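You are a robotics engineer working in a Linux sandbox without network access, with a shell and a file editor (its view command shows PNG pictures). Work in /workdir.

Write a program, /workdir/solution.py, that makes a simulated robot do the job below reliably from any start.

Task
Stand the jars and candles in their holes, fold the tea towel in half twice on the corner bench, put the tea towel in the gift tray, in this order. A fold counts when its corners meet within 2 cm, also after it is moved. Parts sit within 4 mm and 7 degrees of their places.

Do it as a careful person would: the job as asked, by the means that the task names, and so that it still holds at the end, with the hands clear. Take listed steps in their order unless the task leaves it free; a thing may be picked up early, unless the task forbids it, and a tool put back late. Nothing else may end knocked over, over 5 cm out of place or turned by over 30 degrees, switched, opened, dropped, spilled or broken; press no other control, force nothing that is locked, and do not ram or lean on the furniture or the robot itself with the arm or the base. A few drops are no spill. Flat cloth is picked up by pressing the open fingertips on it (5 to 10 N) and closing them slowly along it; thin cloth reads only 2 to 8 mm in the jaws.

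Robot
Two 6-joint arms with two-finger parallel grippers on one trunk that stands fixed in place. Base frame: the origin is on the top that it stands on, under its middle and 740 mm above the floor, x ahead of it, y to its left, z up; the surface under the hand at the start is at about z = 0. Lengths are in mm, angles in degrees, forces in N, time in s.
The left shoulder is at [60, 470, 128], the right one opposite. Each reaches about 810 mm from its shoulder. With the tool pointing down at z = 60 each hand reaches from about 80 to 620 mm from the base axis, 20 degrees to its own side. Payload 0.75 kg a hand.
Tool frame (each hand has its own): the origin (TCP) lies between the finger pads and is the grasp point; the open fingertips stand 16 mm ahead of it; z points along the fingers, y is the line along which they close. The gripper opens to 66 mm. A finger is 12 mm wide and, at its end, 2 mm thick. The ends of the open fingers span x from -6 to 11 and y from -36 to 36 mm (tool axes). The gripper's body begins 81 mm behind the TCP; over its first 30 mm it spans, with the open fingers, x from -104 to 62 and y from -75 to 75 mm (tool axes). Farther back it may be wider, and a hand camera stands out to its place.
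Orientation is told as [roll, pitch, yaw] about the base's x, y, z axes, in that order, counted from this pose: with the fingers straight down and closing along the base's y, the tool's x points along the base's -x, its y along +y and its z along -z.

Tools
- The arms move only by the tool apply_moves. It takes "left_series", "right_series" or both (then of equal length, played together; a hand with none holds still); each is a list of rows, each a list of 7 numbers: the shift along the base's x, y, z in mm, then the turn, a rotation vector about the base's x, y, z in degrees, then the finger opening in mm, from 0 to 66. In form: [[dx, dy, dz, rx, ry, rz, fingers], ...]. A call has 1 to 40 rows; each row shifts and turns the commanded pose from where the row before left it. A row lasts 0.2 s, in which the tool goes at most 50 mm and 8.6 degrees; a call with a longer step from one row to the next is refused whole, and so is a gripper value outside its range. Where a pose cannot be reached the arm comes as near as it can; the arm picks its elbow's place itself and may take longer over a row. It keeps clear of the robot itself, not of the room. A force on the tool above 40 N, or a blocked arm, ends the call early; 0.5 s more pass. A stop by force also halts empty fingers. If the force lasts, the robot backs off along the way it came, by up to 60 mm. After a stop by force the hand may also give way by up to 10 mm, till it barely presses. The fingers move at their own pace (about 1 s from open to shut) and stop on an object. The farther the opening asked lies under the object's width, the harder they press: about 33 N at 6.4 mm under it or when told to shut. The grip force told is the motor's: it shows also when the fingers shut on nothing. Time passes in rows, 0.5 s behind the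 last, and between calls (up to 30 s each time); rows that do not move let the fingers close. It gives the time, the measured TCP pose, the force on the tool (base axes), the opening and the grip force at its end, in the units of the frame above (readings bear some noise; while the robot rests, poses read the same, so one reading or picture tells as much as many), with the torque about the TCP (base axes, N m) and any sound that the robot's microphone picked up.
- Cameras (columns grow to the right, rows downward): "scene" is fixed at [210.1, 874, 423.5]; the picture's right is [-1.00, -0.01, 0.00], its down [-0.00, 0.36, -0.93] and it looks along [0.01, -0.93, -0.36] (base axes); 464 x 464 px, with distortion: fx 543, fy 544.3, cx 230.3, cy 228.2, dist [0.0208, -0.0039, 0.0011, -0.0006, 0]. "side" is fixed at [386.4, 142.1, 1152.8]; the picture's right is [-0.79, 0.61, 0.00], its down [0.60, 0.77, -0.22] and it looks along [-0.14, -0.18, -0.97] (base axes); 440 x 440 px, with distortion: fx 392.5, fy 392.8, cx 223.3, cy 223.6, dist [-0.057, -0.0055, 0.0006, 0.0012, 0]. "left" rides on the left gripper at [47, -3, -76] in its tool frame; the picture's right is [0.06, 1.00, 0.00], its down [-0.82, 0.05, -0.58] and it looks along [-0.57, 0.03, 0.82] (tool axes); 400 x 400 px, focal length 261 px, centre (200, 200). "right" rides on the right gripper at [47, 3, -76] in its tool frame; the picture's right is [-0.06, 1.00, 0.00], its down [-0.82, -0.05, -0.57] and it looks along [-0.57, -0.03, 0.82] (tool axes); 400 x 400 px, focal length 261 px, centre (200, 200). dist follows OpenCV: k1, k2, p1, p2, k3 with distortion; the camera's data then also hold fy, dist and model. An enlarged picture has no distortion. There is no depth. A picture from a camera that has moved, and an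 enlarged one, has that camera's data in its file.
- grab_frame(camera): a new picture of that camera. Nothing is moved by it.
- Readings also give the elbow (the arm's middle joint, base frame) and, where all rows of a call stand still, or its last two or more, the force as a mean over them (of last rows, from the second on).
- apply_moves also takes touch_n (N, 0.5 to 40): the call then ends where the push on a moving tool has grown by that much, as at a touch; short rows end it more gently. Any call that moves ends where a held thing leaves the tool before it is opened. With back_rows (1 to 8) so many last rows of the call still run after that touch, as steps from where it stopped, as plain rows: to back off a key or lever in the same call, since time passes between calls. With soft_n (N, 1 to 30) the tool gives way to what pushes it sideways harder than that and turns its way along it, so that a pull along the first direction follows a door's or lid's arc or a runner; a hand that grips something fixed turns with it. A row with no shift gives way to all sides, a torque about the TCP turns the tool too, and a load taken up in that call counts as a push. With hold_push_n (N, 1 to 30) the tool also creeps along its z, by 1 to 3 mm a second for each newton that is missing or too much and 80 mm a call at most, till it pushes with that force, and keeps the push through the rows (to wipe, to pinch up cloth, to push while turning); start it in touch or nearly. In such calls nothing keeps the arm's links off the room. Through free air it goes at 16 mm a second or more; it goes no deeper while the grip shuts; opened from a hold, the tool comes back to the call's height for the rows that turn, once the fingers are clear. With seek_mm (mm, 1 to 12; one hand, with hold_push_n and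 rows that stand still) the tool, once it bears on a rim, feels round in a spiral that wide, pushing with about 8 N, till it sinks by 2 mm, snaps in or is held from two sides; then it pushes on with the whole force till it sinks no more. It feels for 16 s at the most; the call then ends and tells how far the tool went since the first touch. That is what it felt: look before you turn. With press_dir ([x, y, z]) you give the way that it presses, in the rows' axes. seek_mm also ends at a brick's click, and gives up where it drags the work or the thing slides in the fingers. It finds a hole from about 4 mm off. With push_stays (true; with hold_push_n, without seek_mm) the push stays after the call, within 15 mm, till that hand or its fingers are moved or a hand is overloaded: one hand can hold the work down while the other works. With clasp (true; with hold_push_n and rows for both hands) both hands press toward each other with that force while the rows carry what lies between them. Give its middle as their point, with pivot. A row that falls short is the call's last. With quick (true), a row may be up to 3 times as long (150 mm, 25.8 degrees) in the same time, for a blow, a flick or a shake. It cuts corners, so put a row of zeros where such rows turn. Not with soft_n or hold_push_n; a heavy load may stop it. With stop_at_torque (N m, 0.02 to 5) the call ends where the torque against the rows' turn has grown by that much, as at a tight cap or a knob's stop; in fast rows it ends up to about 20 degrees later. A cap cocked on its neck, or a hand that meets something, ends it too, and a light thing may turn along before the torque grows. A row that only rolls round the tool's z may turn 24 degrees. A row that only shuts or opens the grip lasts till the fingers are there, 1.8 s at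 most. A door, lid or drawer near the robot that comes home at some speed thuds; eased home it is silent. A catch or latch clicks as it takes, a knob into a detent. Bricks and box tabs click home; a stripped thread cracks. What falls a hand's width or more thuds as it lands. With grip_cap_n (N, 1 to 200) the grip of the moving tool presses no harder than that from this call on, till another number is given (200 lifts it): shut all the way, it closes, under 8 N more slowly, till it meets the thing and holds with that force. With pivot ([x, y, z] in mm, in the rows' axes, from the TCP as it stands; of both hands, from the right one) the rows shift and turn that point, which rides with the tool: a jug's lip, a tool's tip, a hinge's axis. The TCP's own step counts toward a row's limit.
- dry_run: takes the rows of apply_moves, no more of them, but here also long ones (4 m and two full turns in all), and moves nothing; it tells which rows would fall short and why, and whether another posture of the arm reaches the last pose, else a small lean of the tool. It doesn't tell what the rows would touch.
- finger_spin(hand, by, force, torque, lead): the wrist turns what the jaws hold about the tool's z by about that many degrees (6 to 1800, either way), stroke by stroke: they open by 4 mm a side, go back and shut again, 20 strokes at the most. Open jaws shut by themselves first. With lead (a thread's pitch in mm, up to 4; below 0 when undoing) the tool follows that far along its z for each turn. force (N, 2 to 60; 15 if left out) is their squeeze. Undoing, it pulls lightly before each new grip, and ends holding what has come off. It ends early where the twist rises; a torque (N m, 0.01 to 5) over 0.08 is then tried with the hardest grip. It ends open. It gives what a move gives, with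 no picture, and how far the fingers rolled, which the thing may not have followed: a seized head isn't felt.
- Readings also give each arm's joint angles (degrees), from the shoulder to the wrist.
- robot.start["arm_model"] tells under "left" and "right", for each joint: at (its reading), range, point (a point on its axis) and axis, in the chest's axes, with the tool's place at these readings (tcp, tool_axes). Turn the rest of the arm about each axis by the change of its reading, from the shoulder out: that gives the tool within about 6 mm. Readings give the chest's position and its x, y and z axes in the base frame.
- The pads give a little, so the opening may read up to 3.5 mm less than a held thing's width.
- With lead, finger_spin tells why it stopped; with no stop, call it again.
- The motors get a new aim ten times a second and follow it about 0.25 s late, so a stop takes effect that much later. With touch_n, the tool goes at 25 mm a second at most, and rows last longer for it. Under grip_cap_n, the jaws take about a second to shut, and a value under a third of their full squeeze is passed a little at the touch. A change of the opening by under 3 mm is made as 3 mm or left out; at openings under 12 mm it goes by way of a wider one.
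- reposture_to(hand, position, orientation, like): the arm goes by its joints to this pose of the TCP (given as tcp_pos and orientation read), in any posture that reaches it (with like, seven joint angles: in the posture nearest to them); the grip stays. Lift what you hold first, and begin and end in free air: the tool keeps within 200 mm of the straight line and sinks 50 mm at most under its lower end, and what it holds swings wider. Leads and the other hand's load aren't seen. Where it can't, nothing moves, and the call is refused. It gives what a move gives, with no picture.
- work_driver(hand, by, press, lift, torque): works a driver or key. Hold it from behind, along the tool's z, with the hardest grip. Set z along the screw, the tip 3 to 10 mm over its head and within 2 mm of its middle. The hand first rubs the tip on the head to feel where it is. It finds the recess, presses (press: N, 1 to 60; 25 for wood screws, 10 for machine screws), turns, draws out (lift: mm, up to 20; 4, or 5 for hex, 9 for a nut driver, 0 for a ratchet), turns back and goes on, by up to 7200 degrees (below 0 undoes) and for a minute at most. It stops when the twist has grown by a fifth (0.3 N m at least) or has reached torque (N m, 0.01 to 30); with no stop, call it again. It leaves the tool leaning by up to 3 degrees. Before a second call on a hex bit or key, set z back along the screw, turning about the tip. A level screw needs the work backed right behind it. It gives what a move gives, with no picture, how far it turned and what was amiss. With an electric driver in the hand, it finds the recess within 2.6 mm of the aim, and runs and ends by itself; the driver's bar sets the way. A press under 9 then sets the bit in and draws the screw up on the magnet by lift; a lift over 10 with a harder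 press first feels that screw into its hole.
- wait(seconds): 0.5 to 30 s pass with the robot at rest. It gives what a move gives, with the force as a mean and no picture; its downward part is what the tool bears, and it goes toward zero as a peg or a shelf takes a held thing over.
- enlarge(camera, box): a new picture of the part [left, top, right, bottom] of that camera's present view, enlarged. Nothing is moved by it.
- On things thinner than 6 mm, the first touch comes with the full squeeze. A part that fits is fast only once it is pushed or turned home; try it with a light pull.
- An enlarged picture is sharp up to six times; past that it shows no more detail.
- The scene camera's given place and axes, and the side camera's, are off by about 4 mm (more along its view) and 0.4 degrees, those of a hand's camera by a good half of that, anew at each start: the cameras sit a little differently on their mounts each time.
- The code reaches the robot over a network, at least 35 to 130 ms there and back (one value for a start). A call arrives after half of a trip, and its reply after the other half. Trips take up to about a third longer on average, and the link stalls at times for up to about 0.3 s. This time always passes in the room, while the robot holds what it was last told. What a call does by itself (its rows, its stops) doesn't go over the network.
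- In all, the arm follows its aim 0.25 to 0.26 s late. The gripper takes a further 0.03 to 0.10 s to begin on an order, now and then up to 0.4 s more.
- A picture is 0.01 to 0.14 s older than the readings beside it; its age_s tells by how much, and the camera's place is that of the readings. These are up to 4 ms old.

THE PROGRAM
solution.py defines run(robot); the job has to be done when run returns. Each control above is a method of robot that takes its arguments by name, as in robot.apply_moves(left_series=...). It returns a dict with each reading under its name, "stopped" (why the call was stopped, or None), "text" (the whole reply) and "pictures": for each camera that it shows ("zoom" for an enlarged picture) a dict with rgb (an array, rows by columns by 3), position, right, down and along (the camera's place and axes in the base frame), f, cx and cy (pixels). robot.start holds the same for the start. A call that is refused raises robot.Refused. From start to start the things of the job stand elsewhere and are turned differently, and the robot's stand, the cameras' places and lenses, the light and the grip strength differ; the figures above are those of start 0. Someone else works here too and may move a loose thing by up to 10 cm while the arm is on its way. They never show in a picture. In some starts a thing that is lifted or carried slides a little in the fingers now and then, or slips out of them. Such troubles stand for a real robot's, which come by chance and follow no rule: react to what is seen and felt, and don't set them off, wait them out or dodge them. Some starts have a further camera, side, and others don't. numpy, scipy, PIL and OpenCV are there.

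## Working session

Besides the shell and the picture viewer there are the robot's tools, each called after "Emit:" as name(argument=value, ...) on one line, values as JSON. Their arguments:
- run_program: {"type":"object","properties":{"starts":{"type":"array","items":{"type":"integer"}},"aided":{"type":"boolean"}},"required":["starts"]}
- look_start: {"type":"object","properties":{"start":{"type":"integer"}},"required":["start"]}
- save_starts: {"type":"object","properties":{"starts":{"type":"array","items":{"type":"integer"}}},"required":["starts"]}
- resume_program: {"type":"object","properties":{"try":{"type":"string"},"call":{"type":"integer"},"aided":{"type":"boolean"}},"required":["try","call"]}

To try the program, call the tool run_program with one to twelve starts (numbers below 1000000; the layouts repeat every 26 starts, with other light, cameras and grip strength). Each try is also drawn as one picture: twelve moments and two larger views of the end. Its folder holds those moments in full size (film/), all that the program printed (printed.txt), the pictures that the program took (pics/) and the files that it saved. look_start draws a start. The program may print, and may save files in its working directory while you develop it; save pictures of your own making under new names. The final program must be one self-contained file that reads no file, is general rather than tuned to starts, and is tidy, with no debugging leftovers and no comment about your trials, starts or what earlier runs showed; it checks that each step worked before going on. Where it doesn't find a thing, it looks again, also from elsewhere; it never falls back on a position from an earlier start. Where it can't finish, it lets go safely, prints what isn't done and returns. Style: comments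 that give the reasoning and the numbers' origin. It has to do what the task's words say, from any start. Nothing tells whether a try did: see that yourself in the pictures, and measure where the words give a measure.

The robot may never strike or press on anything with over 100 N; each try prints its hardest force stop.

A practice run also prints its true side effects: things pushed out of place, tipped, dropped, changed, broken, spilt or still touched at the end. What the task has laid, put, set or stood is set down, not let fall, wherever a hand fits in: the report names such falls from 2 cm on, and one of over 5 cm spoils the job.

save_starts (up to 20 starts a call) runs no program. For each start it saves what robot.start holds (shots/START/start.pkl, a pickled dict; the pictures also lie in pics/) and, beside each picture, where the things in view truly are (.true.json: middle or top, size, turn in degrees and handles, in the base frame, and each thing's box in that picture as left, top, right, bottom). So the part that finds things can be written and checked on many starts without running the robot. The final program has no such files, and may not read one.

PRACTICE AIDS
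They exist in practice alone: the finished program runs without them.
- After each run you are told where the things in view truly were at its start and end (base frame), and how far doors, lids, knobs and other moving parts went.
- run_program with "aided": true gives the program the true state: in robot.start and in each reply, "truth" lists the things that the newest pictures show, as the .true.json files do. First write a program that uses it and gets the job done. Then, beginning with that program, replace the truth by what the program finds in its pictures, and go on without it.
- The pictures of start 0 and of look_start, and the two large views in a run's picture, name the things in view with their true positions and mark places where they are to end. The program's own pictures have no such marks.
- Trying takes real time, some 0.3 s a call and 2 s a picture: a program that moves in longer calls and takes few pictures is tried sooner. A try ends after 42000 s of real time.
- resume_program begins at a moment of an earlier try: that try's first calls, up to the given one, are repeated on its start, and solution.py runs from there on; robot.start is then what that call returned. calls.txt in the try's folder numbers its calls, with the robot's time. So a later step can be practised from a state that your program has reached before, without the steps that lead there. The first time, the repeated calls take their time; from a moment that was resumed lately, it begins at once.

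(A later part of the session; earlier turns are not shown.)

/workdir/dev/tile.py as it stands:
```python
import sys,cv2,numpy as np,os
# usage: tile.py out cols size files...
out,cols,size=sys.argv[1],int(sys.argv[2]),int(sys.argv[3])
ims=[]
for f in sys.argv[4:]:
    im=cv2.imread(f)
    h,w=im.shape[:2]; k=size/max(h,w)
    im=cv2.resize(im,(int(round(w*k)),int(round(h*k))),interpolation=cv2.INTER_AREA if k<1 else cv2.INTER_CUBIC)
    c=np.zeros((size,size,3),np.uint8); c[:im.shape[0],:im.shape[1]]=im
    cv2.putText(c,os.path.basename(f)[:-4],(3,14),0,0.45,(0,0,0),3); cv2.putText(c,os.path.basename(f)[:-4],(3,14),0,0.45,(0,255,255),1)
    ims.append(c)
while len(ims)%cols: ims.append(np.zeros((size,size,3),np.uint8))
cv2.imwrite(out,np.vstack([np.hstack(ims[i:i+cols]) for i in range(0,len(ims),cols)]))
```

View /workdir/viz/a.png

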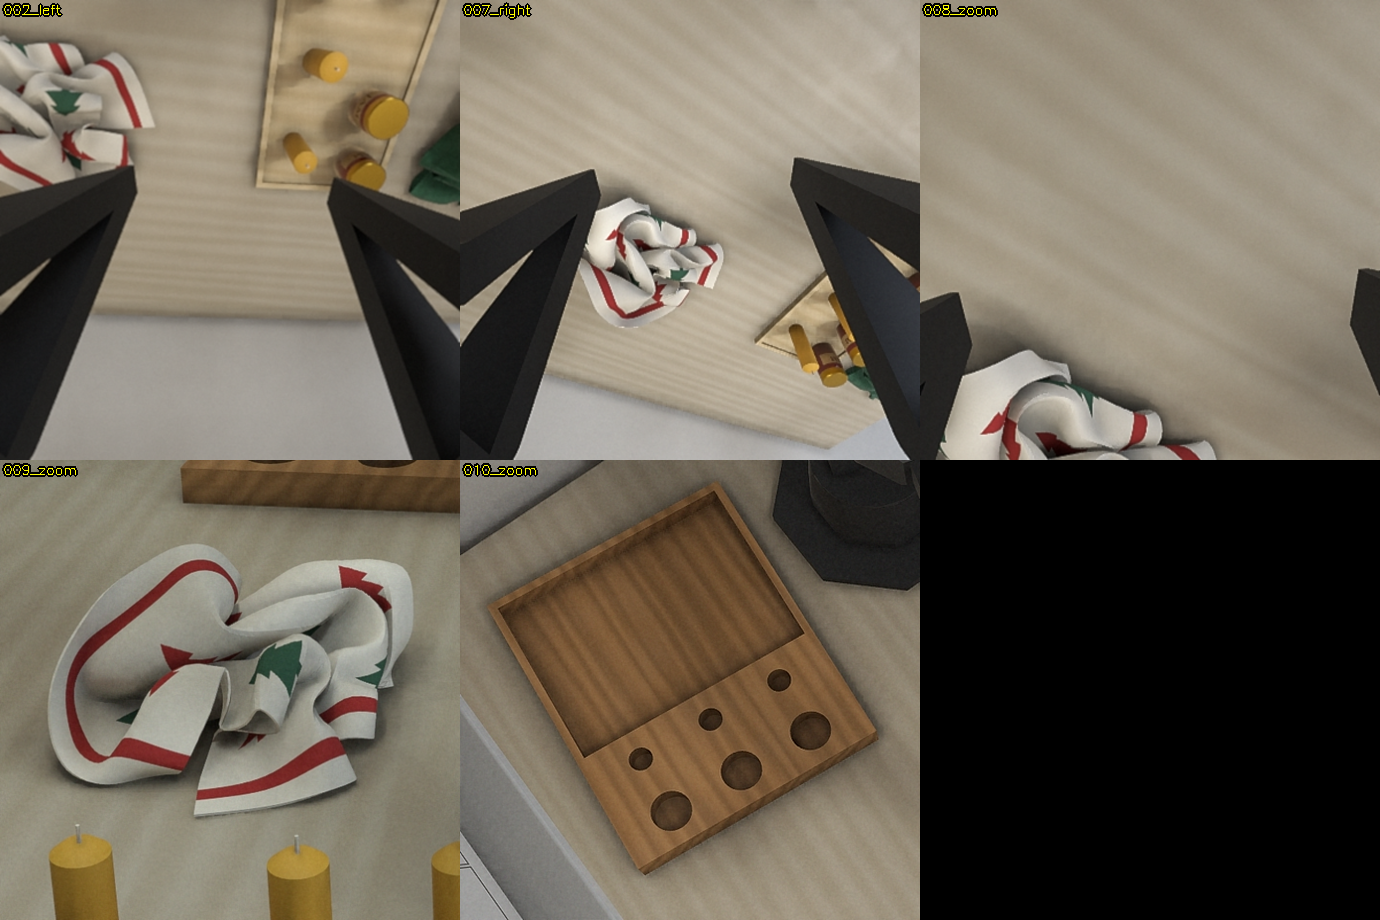

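```bash
cd /workdir; cat > dev/xlib.py <<'E'
# experiment helpers (development only)
import numpy as np, time, pickle, json, cv2
from scipy.spatial.transform import Rotation as Rot
np.set_printoptions(precision=1,suppress=True,linewidth=200)
R0=np.diag([-1.,1,-1])
def ori2R(o): return Rot.from_euler('xyz',o,degrees=True).as_matrix()@R0
def R2ori(R): return Rot.from_matrix(R@R0).as_euler('xyz',degrees=True)
def tool(yaw,lean=0,roll=0):
    # lean>0: fingers point forward (along yaw direction)
    return Rot.from_euler('xyz',[roll,-lean,yaw],degrees=True).as_matrix()@R0
class X:
    def __init__(s,robot):
        s.r=robot; s.last=robot.start; s.log=[]
        s.cmd={h:[np.array(s.last[h+'_tcp_pos'],float),ori2R(s.last[h+'_orientation'])] for h in('left','right')}
        s.op={h:float(np.clip(s.last[h+'_opening'],0,66)) for h in('left','right')}
        for h in s.op:
            if s.last[h+'_grasp_force']>5: s.op[h]=0
        s.truth=robot.start.get('truth'); s.n=0
    def pos(s,h): return np.array(s.last[h+'_tcp_pos'])
    def R(s,h): return ori2R(s.last[h+'_orientation'])
    def rows(s,h,p,R,op,n):
        p0,R0_=s.cmd[h]
        d=(np.array(p)-p0)/n; w=Rot.from_matrix(R@R0_.T).as_rotvec(degrees=True)/n
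        return [[*map(float,d),*map(float,w),float(op)] for i in range(n)]
    def nrows(s,h,p,R,v,wv=7):
        p0,R0_=s.cmd[h]
        return max(1,int(np.ceil(max(np.linalg.norm(np.array(p)-p0)/(v*.2),np.degrees(Rot.from_matrix(R@R0_.T).magnitude())/wv))))
    def move(s,v=150,tail=0,quiet=False,**kw):
        t={h:kw.pop(h) for h in('left','right') if h in kw}
        T={}
        for h,a in t.items():
            p=s.cmd[h][0] if a[0] is None else np.array(a[0],float)
            R=s.cmd[h][1] if len(a)<2 or a[1] is None else a[1]
            op=s.op[h] if len(a)<3 or a[2] is None else a[2]
            T[h]=(p,R,op)
        n=max(s.nrows(h,p,R,v) for h,(p,R,op) in T.items())
        ser={h+'_series':s.rows(h,p,R,op,n)+[[0,0,0,0,0,0,float(op)]]*tail for h,(p,R,op) in T.items()}
        N=n+tail
        for i in range(0,N,40):
            r=s.call(**{k:v_[i:i+40] for k,v_ in ser.items()},**kw)
            if r['stopped']: break
        for h,(p,R,op) in T.items():
            s.op[h]=op
            s.cmd[h]=[p,R] if not r['stopped'] else [s.pos(h),R]
            if not quiet: s.show(h)
        return r
    def call(s,**kw):
        r=s.r.apply_moves(**kw); s.last=r; s.truth=r.get('truth',s.truth)
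        if r['stopped']: print('  STOPPED',r['stopped'])
        extra=[l for l in r['text'].split('\n') if not l.startswith(('clock','left_','right_','chest','left joints','right joints'))]
        if extra: print('  TEXT',extra)
        return r
    def show(s,h):
        r=s.last
        print('%6.1f'%r['clock'],h[0],'cmd',s.cmd[h][0],'err',s.pos(h)-s.cmd[h][0],'rot',Rot.from_matrix(s.R(h)@s.cmd[h][1].T).as_rotvec(degrees=True),'F',r[h+'_wrist_force'],'op',r[h+'_opening'],'g',r[h+'_grasp_force'])
    def pic(s,cam,box=None,tag=''):
        r=s.r.grab_frame(camera=cam) if box is None else s.r.enlarge(camera=cam,box=[int(b) for b in box])
        p=list(r['pictures'].values())[0]; s.truth=r.get('truth',s.truth)
        s.n+=1
        pickle.dump(dict(pic=p,last={k:v for k,v in s.last.items() if k not in('pictures','text')},truth=s.truth,cam=cam),open(f'p{s.n:03d}_{cam}_{tag}.pkl','wb'))
        cv2.imwrite(f'p{s.n:03d}_{cam}_{tag}.png',p['rgb'][:,:,::-1])
        return p
    def thing(s,name): return [t for t in s.truth if t['name']==name]
    def towel(s):
        t=s.thing('tea towel')[0]; print('   towel',t['own_corners'],'open',t['lies_open'],'top',t['top_z'],{k:v for k,v in t.items() if k not in('name','own_corners','lies_open','top_z','corners','box')}); return t
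E
cat > solution.py <<'E'
import sys; sys.path.insert(0,'/workdir/dev')
from xlib import *
def run(robot):
    x=X(robot)
    tr=x.thing('gift tray')[0]; c=np.array(tr['centre']); a=np.radians(tr['yaw'])
    hc=c+100*np.array([-np.sin(a),np.cos(a),0]); hc[2]=24
    x.move(left=([250,300,300],))
    rng=np.random.default_rng(1)
    for i in range(22):
        yaw=rng.uniform(-30,90); lean=rng.uniform(-30,25); hgt=rng.uniform(110,260)
        R=tool(yaw,lean)
        # aim the upper image centre at the holes
        d=R@np.array([-0.25,0,0.97]); cam=hc-d*(hgt+76)/-d[2]
        p=cam-R@np.array([47,3,-76.])
        x.move(right=(p,R),v=200,tail=1)
        x.pic('right',tag=str(i))
    x.pic('side',[60,90,200,230])
E
```

```text
(no output)
```

Emit:
run_program(starts=[0,4,13], aided=true)

```text
start 0: the program ran to its end; ended at 60 s after 46 calls; force stops 0; side effects: none; picture: runs/004_start0/film.png
truly, at the start (base frame, mm): gift tray middle [329.0, -428.0, 12.0], turned -6.0 degrees; jam jar middle [237.0, 359.0, 33.0], turned 2.0 degrees; jam jar middle [353.0, 343.0, 33.0], turned -19.0 degrees; jam jar middle [413.0, 343.0, 33.0], turned -90.0 degrees; beeswax candle middle [256.0, 276.0, 41.0], turned -90.0 degrees; beeswax candle middle [314.0, 279.0, 41.0], turned 149.0 degrees; beeswax candle middle [393.0, 272.0, 41.0], turned -135.0 degrees; tea towel middle [373.0, 5.0, 21.0], its own corners [[387.0, 120.0, 2.0], [318.0, -9.0, 1.0], [394.0, -110.0, 1.0], [404.0, 79.0, 1.0]], 24% lying open; corner bench top [300.0, -22.0, 0.0], turned -90.0 degrees; gift tray top [323.0, -484.0, 6.0], turned -6.0 degrees; plywood goods board middle [330.0, 312.0, 5.0], turned -90.0 degrees; green t-shirt middle [379.0, 510.0, 35.0],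 its own corners (two of the hem, then the upper outer ends) [[281.0, 488.0, 2.0], [371.0, 475.0, 1.0], [450.0, 439.0, 1.0], [344.0, 608.0, 1.0]], the middle of its top edge [476.0, 549.0, 8.0], 22% lying open
truly, at the end (base frame, mm): gift tray middle [329.0, -428.0, 12.0], turned -6.0 degrees; jam jar middle [237.0, 359.0, 33.0], turned 2.0 degrees; jam jar middle [353.0, 343.0, 33.0], turned -19.0 degrees; jam jar middle [413.0, 343.0, 33.0], turned -90.0 degrees; beeswax candle middle [256.0, 276.0, 41.0], turned -90.0 degrees; beeswax candle middle [314.0, 279.0, 41.0], turned 149.0 degrees; beeswax candle middle [393.0, 272.0, 41.0], turned -135.0 degrees; tea towel middle [373.0, 5.0, 21.0], its own corners [[387.0, 120.0, 2.0], [318.0, -9.0, 1.0], [394.0, -110.0, 1.0], [404.0, 79.0, 1.0]], 24% lying open; corner bench top [300.0, -22.0, 0.0], turned -90.0 degrees; gift tray top [323.0, -484.0, 6.0], turned -6.0 degrees; plywood goods board middle [330.0, 312.0, 5.0], turned -90.0 degrees; green t-shirt middle [379.0, 510.0, 35.0], its own corners (two of the hem, then the upper outer ends) [[281.0, 488.0, 2.0], [371.0, 475.0, 1.0], [450.0, 439.0, 1.0], [344.0, 608.0, 1.0]], the middle of its top edge [476.0, 549.0, 8.0], 22% lying open
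r [ 4.2 -3.9  4. ] rot [-0.3 -0.2  0. ] F [2.6, -3.4, 2.7] op 66.0 g 0.2
   4.2 r cmd [ 270.5 -374.2  179.1] err [-2.  -0.8  4.9] rot [0.5 0.6 0.3] F [3.6, 2.3, 2.6] op 66.0 g 0.2
   7.0 r cmd [ 344.8 -307.1  188.9] err [-3.  -2.2  2.6] rot [ 0.4  1.4 -0.7] F [-4.2, -2.6, -1.8] op 66.0 g 0.1
   8.6 r cmd [ 343.6 -325.9  211. ] err [-0.8 -1.6 -6.4] rot [-0.3  2.6  0.3] F [-0.2, -0.5, -2.9] op 66.0 g 0.0
  12.3 r cmd [ 277.  -300.5  225.6] err [0.2 0.1 0.8] rot [-0.1 -0.   0.3] F [2.8, 2.2, 2.1] op 66.0 g 0.1
  14.5 r cmd [ 281.9 -341.3  192.4] err [-1.3  0.4  2.6] rot [-0.   0.3 -0.1] F [3.1, 2.7, 2.8] op 66.0 g 0.1
  16.6 r cmd [ 385.8 -310.8  182.2] err [-3.9 -2.5  0.9] rot [ 0.3  0.3 -0.4] F [-7.0, -2.2, -2.4] op 66.0 g 0.0
  18.6 r cmd [ 369.7 -334.5  236.7] err [ 1.1  0.7 -3.5] rot [-0.1  0.8  0.3] F [5.2, 2.5, 3.1] op 66.0 g 0.0
  20.2 r cmd [ 316.6 -333.   278.5] err [1.6 0.7 0.7] rot [ 0.2  1.  -0.3] F [4.9, 2.1, 4.1] op 66.0 g 0.0
  23.5 r cmd [ 337.5 -390.   224.4] err [-1.   0.3  2.3] rot [ 0.3  1.5 -0. ] F [3.2, 1.3, 2.9] op 66.0 g 0.2
  27.1 r cmd [ 394.9 -328.4  267.6] err [-1.9 -2.7  1.1] rot [ 0.2 -0.2  0. ] F [-7.6, -2.6, -5.2] op 66.0 g 0.0
  29.1 r cmd [ 390.1 -300.6  215.1] err [-2.3 -1.2  5. ] rot [ 0.6  0.1 -0.8] F [1.9, 0.4, 2.5] op 66.0 g 0.0
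  31.2 r cmd [ 317.6 -378.4  274.8] err [ 1.2 -0.3  1.8] rot [0.2 1.5 0.1] F [4.8, 2.2, 4.3] op 66.0 g 0.0
  34.8 r cmd [ 324.1 -324.6  202.1] err [-2.6 -2.1  7.7] rot [ 0.5 -0.9  0. ] F [1.2, 0.2, 2.3] op 66.0 g 0.1
  36.1 r cmd [ 284.  -308.8  266.5] err [-3.2 -0.9 -4.1] rot [-0.9  0.7 -0.1] F [0.5, 0.0, -3.4] op 66.0 g 0.0
  39.1 r cmd [ 365.1 -310.1  250.1] err [-3.7 -1.5  1.1] rot [ 0.6  0.4 -0.4] F [-5.5, -3.2, -4.6] op 66.0 g 0.1
  40.7 r cmd [ 322.1 -342.5  245.4] err [ 0.7  1.2 -1.3] rot [-0.   1.   0.3] F [5.0, 1.6, 3.7] op 66.0 g 0.1
  43.0 r cmd [ 242.8 -310.6  251.3] err [0.4 1.8 2.2] rot [ 0.2 -0.2  0.2] F [2.7, 3.1, 1.3] op 66.0 g 0.0
  46.4 r cmd [ 361.9 -288.5  243. ] err [-4.3 -0.6  1.1] rot [ 0.4  1.  -0.3] F [-5.8, -4.6, -4.0] op 66.0 g 0.1
  49.5 r cmd [ 409.7 -340.2  249.5] err [-4.2 -0.7  1.1] rot [ 0.1  0.2 -0.2] F [-6.2, -1.8, -3.8] op 66.0 g 0.0
  53.1 r cmd [ 314.8 -421.6  223.3] err [-1.8 -2.   1.8] rot [ 0.5  1.8 -0. ] F [4.4, 0.9, 3.1] op 66.0 g 0.1
  56.5 r cmd [ 419.4 -327.5  217.6] err [-3.  -4.2  0. ] rot [ 0.4 -0.1 -0.4] F [-8.1, -2.4, -3.0] op 66.0 g 0.0
  59.5 r cmd [ 304.4 -386.8  192.1] err [-2.4 -2.   2.4] rot [0.3 1.2 0.2] F [4.1, 0.9, 1.7] op 66.0 g 0.1

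start 4: the program ran to its end; ended at 57 s after 46 calls; force stops 0; side effects: none; picture: runs/004_start4/film.png
truly, at the start (base frame, mm): gift tray middle [346.0, -276.0, 12.0], turned -30.0 degrees; jam jar middle [306.0, 314.0, 33.0], turned -88.0 degrees; jam jar middle [380.0, 317.0, 33.0], turned -88.0 degrees; jam jar middle [470.0, 308.0, 33.0], turned 18.0 degrees; beeswax candle middle [325.0, 258.0, 41.0], turned -3.0 degrees; beeswax candle middle [382.0, 249.0, 41.0], turned -88.0 degrees; beeswax candle middle [386.0, 195.0, 35.0], turned 107.0 degrees; tea towel middle [403.0, -7.0, 23.0], its own corners [[418.0, 100.0, 2.0], [356.0, -30.0, 1.0], [433.0, -119.0, 1.0], [487.0, 58.0, 1.0]], 24% lying open; corner bench top [350.0, -72.0, 0.0], turned -90.0 degrees; gift tray top [317.0, -325.0, 6.0], turned -30.0 degrees; plywood goods board middle [381.0, 285.0, 5.0], turned -88.0 degrees; green t-shirt middle [429.0, 460.0, 35.0], its own corners (two of the hem, then the upper outer ends) [[331.0, 438.0, 2.0], [421.0, 425.0, 1.0], [500.0, 389.0, 1.0], [394.0, 558.0, 1.0]], the middle of its top edge [526.0, 499.0, 8.0], 22% lying open
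truly, at the end (base frame, mm): gift tray middle [346.0, -276.0, 12.0], turned -30.0 degrees; jam jar middle [306.0, 314.0, 33.0], turned -88.0 degrees; jam jar middle [380.0, 317.0, 33.0], turned -88.0 degrees; jam jar middle [470.0, 308.0, 33.0], turned 18.0 degrees; beeswax candle middle [325.0, 258.0, 41.0], turned -3.0 degrees; beeswax candle middle [382.0, 249.0, 41.0], turned -88.0 degrees; beeswax candle middle [386.0, 195.0, 35.0], turned 107.0 degrees; tea towel middle [403.0, -7.0, 23.0], its own corners [[418.0, 100.0, 2.0], [356.0, -30.0, 1.0], [433.0, -119.0, 1.0], [487.0, 58.0, 1.0]], 24% lying open; corner bench top [350.0, -72.0, 0.0], turned -90.0 degrees; gift tray top [317.0, -325.0, 6.0], turned -30.0 degrees; plywood goods board middle [381.0, 285.0, 5.0], turned -88.0 degrees; green t-shirt middle [429.0, 460.0, 35.0], its own corners (two of the hem, then the upper outer ends) [[331.0, 438.0, 2.0], [421.0, 425.0, 1.0], [500.0, 389.0, 1.0], [394.0, 558.0, 1.0]], the middle of its top edge [526.0, 499.0, 8.0], 22% lying open
 192.4] err [-1.3  0.3 -6.2] rot [-0.7  1.1  0.1] F [4.0, 5.4, 2.1] op 66.1 g 0.0
  TEXT ['right hand out of reach, approached as far as the arm can: row 6 (row 6: joint 5 at its end (1 is at the shoulder); short by 5.0 mm and 2.0 degrees)']
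  15.6 r cmd [ 442.4 -171.6  182.2] err [-7.6 -1.5  2.4] rot [ 0.9 -1.6 -1. ] F [-8.0, -5.7, -3.8] op 66.1 g 0.0
  17.4 r cmd [ 426.3 -195.4  236.7] err [ -2.9   1.3 -12.6] rot [-1.4 -0.  -0.5] F [8.5, 5.5, 2.5] op 66.1 g 0.1
  18.9 r cmd [ 373.2 -193.9  278.5] err [ -1.6   0.9 -10. ] rot [-0.5 -0.4 -1. ] F [6.9, 5.6, 3.9] op 66.1 g 0.1
  22.2 r cmd [ 394.1 -250.8  224.4] err [-3.7  0.2 -7.8] rot [ 1.1  2.9 -0.5] F [4.9, 3.0, 2.2] op 66.1 g 0.1
  TEXT ['right hand out of reach, approached as far as the arm can: row 11 (row 11: joint 5 at its end (1 is at the shoulder); short by 6.0 mm and 3.0 degrees)']
  25.2 r cmd [ 451.5 -189.3  267.6] err [-17.7 -14.2  -8.7] rot [ 5.4 -6.2 14.5] F [0.3, 0.4, 1.4] op 66.1 g 0.1
  27.1 r cmd [ 446.6 -161.4  215.1] err [-19.  -14.9  -5.2] rot [ 8.7 -2.7 13.8] F [0.3, 0.6, 1.6] op 66.1 g 0.2
  29.1 r cmd [ 374.2 -239.3  274.8] err [-17.  -13.2 -15.2] rot [ 4.7 -2.3 15.3] F [4.9, 3.9, 2.9] op 66.1 g 0.1
  32.6 r cmd [ 380.7 -185.5  202.1] err [-21.6 -16.   -5.2] rot [-3.2 -6.  15.6] F [-4.0, -4.7, -2.9] op 66.1 g 0.2
  33.9 r cmd [ 340.6 -169.7  266.5] err [-13.9  -9.8 -19.8] rot [-5.9 -3.9 15.6] F [0.7, 0.5, -4.2] op 66.1 g 0.1
  36.8 r cmd [ 421.7 -171.   250.1] err [-19.6 -13.3  -6.7] rot [ 7.2 -2.5 14.6] F [-6.6, -5.4, -4.1] op 66.1 g 0.1
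  38.2 r cmd [ 378.6 -203.4  245.4] err [-16.4 -14.1 -15.4] rot [ 2.7 -4.  15.5] F [5.0, 3.9, 2.0] op 66.1 g 0.0
  40.5 r cmd [ 299.3 -171.5  251.3] err [-18.3 -10.3 -11.6] rot [-6.8 -5.3 14.9] F [2.3, 3.6, 1.1] op 66.1 g 0.1
  43.8 r cmd [ 418.5 -149.3  243. ] err [-20.6 -14.7  -8. ] rot [ 8.4  1.8 14.2] F [-6.4, -6.4, -4.9] op 66.1 g 0.1
  46.9 r cmd [ 466.2 -201.1  249.5] err [-20.8 -14.2  -8. ] rot [ 4.9 -7.3 14.1] F [-4.7, -2.7, -1.7] op 66.1 g 0.1
  50.4 r cmd [ 371.3 -282.4  223.3] err [-17.4 -14.4 -15.1] rot [ 4.9 -5.  14.1] F [5.3, 2.2, 1.6] op 66.1 g 0.0
  TEXT ['right hand out of reach, approached as far as the arm can: row 12 (row 12: joint 5 at its end (1 is at the shoulder); short by 5.0 mm and 3.0 degrees)']
  53.4 r cmd [ 476.  -188.4  217.6] err [-23.3 -21.   -8.3] rot [ 8.3 -7.8 15.6] F [-8.9, -4.0, -4.5] op 66.1 g 0.1
  56.3 r cmd [ 360.9 -247.6  192.1] err [-23.3 -19.5 -13. ] rot [ 3.4 -7.5 17.1] F [4.2, 3.5, 1.2] op 66.1 g 0.0

start 13: the program ran to its end; ended at 58 s after 46 calls; force stops 0; side effects: none; picture: runs/004_start13/film.png
truly, at the start (base frame, mm): gift tray middle [319.0, -244.0, 12.0], turned -154.0 degrees; jam jar middle [245.0, 356.0, 33.0], turned -87.0 degrees; jam jar middle [319.0, 360.0, 33.0], turned -87.0 degrees; jam jar middle [393.0, 365.0, 33.0], turned -87.0 degrees; beeswax candle middle [283.0, 295.0, 41.0], turned -66.0 degrees; beeswax candle middle [323.0, 293.0, 41.0], turned -87.0 degrees; beeswax candle middle [417.0, 278.0, 41.0], turned 5.0 degrees; tea towel middle [395.0, -15.0, 25.0], its own corners [[420.0, 90.0, 2.0], [337.0, -25.0, 2.0], [377.0, -139.0, 11.0], [476.0, 23.0, 1.0]], 24% lying open; corner bench top [300.0, -22.0, 0.0], turned -90.0 degrees; gift tray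 top [293.0, -193.0, 6.0], turned -154.0 degrees; plywood goods board middle [321.0, 328.0, 5.0], turned -87.0 degrees; green t-shirt middle [378.0, 510.0, 35.0], its own corners (two of the hem, then the upper outer ends) [[281.0, 489.0, 2.0], [371.0, 475.0, 1.0], [450.0, 439.0, 1.0], [344.0, 608.0, 1.0]], the middle of its top edge [476.0, 549.0, 8.0], 22% lying open
truly, at the end (base frame, mm): gift tray middle [319.0, -244.0, 12.0], turned -154.0 degrees; jam jar middle [245.0, 356.0, 33.0], turned -87.0 degrees; jam jar middle [319.0, 360.0, 33.0], turned -87.0 degrees; jam jar middle [393.0, 365.0, 33.0], turned -87.0 degrees; beeswax candle middle [283.0, 295.0, 41.0], turned -66.0 degrees; beeswax candle middle [323.0, 293.0, 41.0], turned -87.0 degrees; beeswax candle middle [417.0, 278.0, 41.0], turned 5.0 degrees; tea towel middle [395.0, -15.0, 25.0], its own corners [[420.0, 90.0, 2.0], [337.0, -25.0, 2.0], [377.0, -139.0, 11.0], [476.0, 23.0, 1.0]], 24% lying open; corner bench top [300.0, -22.0, 0.0], turned -90.0 degrees; gift tray top [293.0, -193.0, 6.0], turned -154.0 degrees; plywood goods board middle [321.0, 328.0, 5.0], turned -87.0 degrees; green t-shirt middle [378.0, 510.0, 35.0], its own corners (two of the hem, then the upper outer ends) [[281.0, 489.0, 2.0], [371.0, 475.0, 1.0], [450.0, 439.0, 1.0], [344.0, 608.0, 1.0]], the middle of its top edge [476.0, 549.0, 8.0], 22% lying open
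0. 300.] err [ 3.6 -2.8  0.9] rot [-0.3 -0.3  0. ] F [3.1, -2.6, 3.1] op 66.0 g 0.0
   4.4 r cmd [ 293.9 -379.5  179.1] err [-1.7 -2.   7.3] rot [0.5 0.9 0.4] F [3.5, 1.6, 2.7] op 66.0 g 0.0
   7.0 r cmd [ 368.2 -312.4  188.9] err [-3.3 -2.3  4.3] rot [ 0.6  1.8 -0.5] F [-4.8, -3.5, -3.0] op 66.0 g 0.1
   8.5 r cmd [ 367.  -331.3  211. ] err [-0.6  0.8 -4.5] rot [-0.1  2.8  0.2] F [-0.6, -0.2, -3.6] op 66.0 g 0.2
  12.2 r cmd [ 300.4 -305.9  225.6] err [-0.3  1.4  1.6] rot [-0.4  0.   0.3] F [4.2, 3.7, 2.7] op 66.0 g 0.1
  14.3 r cmd [ 305.3 -346.6  192.4] err [0.8 1.7 3.4] rot [0.2 0.6 0.2] F [3.3, 2.4, 2.2] op 66.0 g 0.0
  16.4 r cmd [ 409.2 -316.1  182.2] err [-2.9 -2.2  4.6] rot [ 0.8  0.3 -0.6] F [-6.7, -2.1, -4.1] op 66.0 g 0.1
  18.3 r cmd [ 393.1 -339.9  236.7] err [ 2.9 -0.  -4.3] rot [ 0.1  1.  -0. ] F [7.7, 1.9, 2.8] op 66.0 g 0.0
  19.8 r cmd [ 340.  -338.3  278.5] err [2.8 0.9 0.2] rot [ 0.3  1.  -0.2] F [5.4, 2.2, 2.4] op 66.0 g 0.1
  23.1 r cmd [ 360.9 -395.3  224.4] err [-0.7  0.9  5. ] rot [0.5 1.7 0.3] F [3.3, 0.7, 2.4] op 66.0 g 0.0
  26.6 r cmd [ 418.3 -333.8  267.6] err [-2.4 -1.1  4.2] rot [ 0.5 -0.1 -0.2] F [-7.8, -2.7, -5.5] op 66.0 g 0.1
  28.5 r cmd [ 413.4 -305.9  215.1] err [-2.9  0.3  8.7] rot [ 1.  -0.1 -0.4] F [1.7, 0.4, 3.3] op 66.0 g 0.0
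  30.6 r cmd [ 341.  -383.8  274.8] err [1.3 1.3 1.8] rot [ 0.3  1.9 -0.2] F [5.5, 1.0, 3.6] op 66.0 g 0.0
  34.1 r cmd [ 347.5 -330.   202.1] err [-1.6 -1.2  8.6] rot [ 0.4 -0.9 -0.1] F [0.4, -0.9, 2.0] op 66.0 g 0.1
  35.3 r cmd [ 307.4 -314.1  266.5] err [-0.9  0.1 -1.7] rot [-0.6  0.8  0.1] F [0.7, 1.3, -2.7] op 66.0 g 0.1
  38.2 r cmd [ 388.5 -315.4  250.1] err [-3.5 -0.5  5.7] rot [ 0.7  0.6 -0.1] F [-6.9, -3.8, -3.6] op 66.0 g 0.1
  39.7 r cmd [ 345.5 -347.9  245.4] err [1.  0.7 0.8] rot [0.6 1.5 0.4] F [5.2, 2.3, 3.8] op 66.0 g 0.0
  42.0 r cmd [ 266.2 -316.   251.3] err [2.4 2.5 3.6] rot [-0.2  0.2  0.4] F [3.4, 3.9, 2.5] op 66.0 g 0.1
  45.3 r cmd [ 385.3 -293.8  243. ] err [-4.6  0.7  4.7] rot [ 0.8  1.1 -0.6] F [-6.0, -3.2, -3.1] op 66.0 g 0.0
  48.4 r cmd [ 433.1 -345.6  249.5] err [-3.5  0.8  5.6] rot [ 0.2 -0.2 -0.2] F [-9.5, -1.1, -4.1] op 66.0 g 0.0
  51.8 r cmd [ 338.1 -426.9  223.3] err [-1.9 -1.   1.3] rot [ 0.6  2.2 -0. ] F [5.8, 0.5, 2.7] op 66.0 g 0.0
  55.1 r cmd [ 442.8 -332.9  217.6] err [-3.7 -2.6  3.8] rot [ 0.4 -0.1 -0.1] F [-8.1, -3.7, -4.2] op 66.0 g 0.2
  58.0 r cmd [ 327.8 -392.1  192.1] err [-1.   0.4  2.5] rot [0.6 1.7 0.4] F [5.2, 1.2, 2.3] op 66.0 g 0.1
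```

```bash
cd /workdir; for s in 0 4 13; do stat -c '%y %n' runs/004_start$s/solution.py runs/004_start$s/p001* runs/004_start$s/film.png | grep -v png$ ; stat -c '%y %n' runs/004_start$s/film.png; done; python3 dev/tile.py viz/a.png 6 230 runs/004_start0/p0*.png
```

```text
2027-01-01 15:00:11.402942931 +0000 runs/004_start0/solution.py
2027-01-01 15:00:15.476528819 +0000 runs/004_start0/p001_right_0.pkl
1970-01-01 00:00:00.000000000 +0000 runs/004_start0/film.png
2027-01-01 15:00:12.040727623 +0000 runs/004_start4/solution.py
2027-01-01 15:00:15.714152934 +0000 runs/004_start4/p001_right_0.pkl
1970-01-01 00:00:00.000000000 +0000 runs/004_start4/film.png
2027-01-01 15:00:10.279536178 +0000 runs/004_start13/solution.py
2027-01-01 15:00:14.712216184 +0000 runs/004_start13/p001_right_0.pkl
1970-01-01 00:00:00.000000000 +0000 runs/004_start13/film.png
```

View /workdir/viz/a.png

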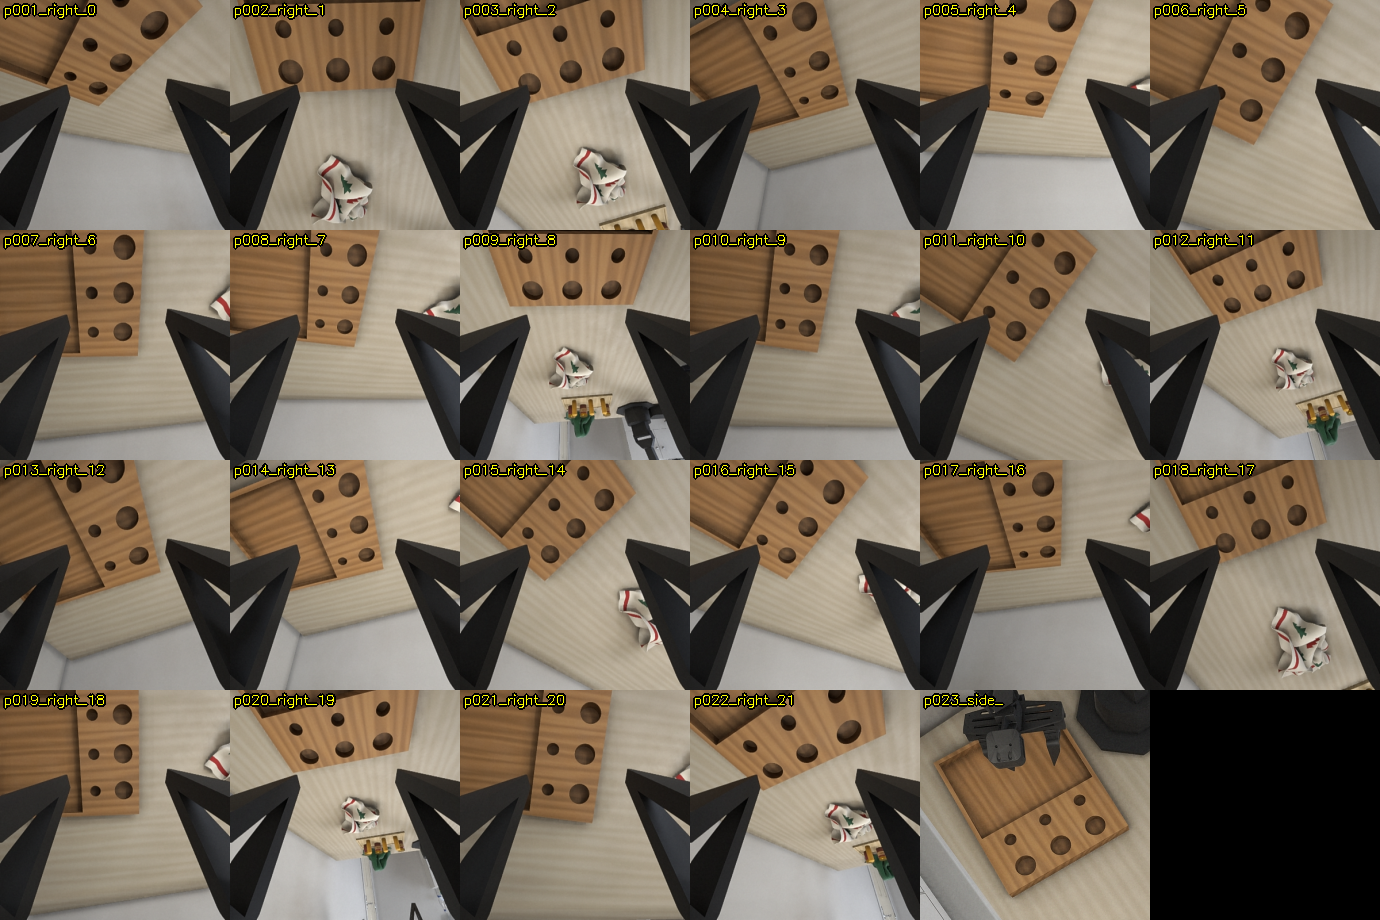

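```bash
cd /workdir; stat -c '%y %n' runs/004_start*/p023*.pkl; cat > dev/traygeo.py <<'E'
import cv2,json,numpy as np
im=cv2.imread('runs/003_start0/pics/010_zoom.png'); c=json.load(open('runs/003_start0/pics/010_zoom.json'))
Rm=np.array([c['right'],c['down'],c['along']]); P=np.array(c['position'])
a=np.radians(-6); k=4
u,v=np.meshgrid(np.arange(-150*k,150*k)/k,np.arange(-175*k,175*k)/k)
W=np.stack([329+u*np.cos(a)-v*np.sin(a),-428+u*np.sin(a)+v*np.cos(a),24+0*u],-1)
q=(W-P)@Rm.T
out=cv2.remap(im,(c['f']*q[...,0]/q[...,2]+c['cx']).astype('f4'),(c['f']*q[...,1]/q[...,2]+c['cy']).astype('f4'),cv2.INTER_CUBIC)
for t in range(-140,141,20):
    cv2.line(out,((t+150)*k,0),((t+150)*k,12),(0,255,255),1); cv2.putText(out,str(t),((t+150)*k-14,26),0,.4,(0,255,255),1)
for t in range(-160,161,20):
    cv2.line(out,(0,(t+175)*k),(12,(t+175)*k),(0,255,255),1); cv2.putText(out,str(t),(14,(t+175)*k+4),0,.4,(0,255,255),1)
cv2.imwrite('viz/a.png',out)
E
python3 dev/traygeo.py
```

```text
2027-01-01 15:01:06.697500206 +0000 runs/004_start0/p023_side_.pkl
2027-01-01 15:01:02.869850754 +0000 runs/004_start13/p023_side_.pkl
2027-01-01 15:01:03.760525611 +0000 runs/004_start4/p023_side_.pkl
```

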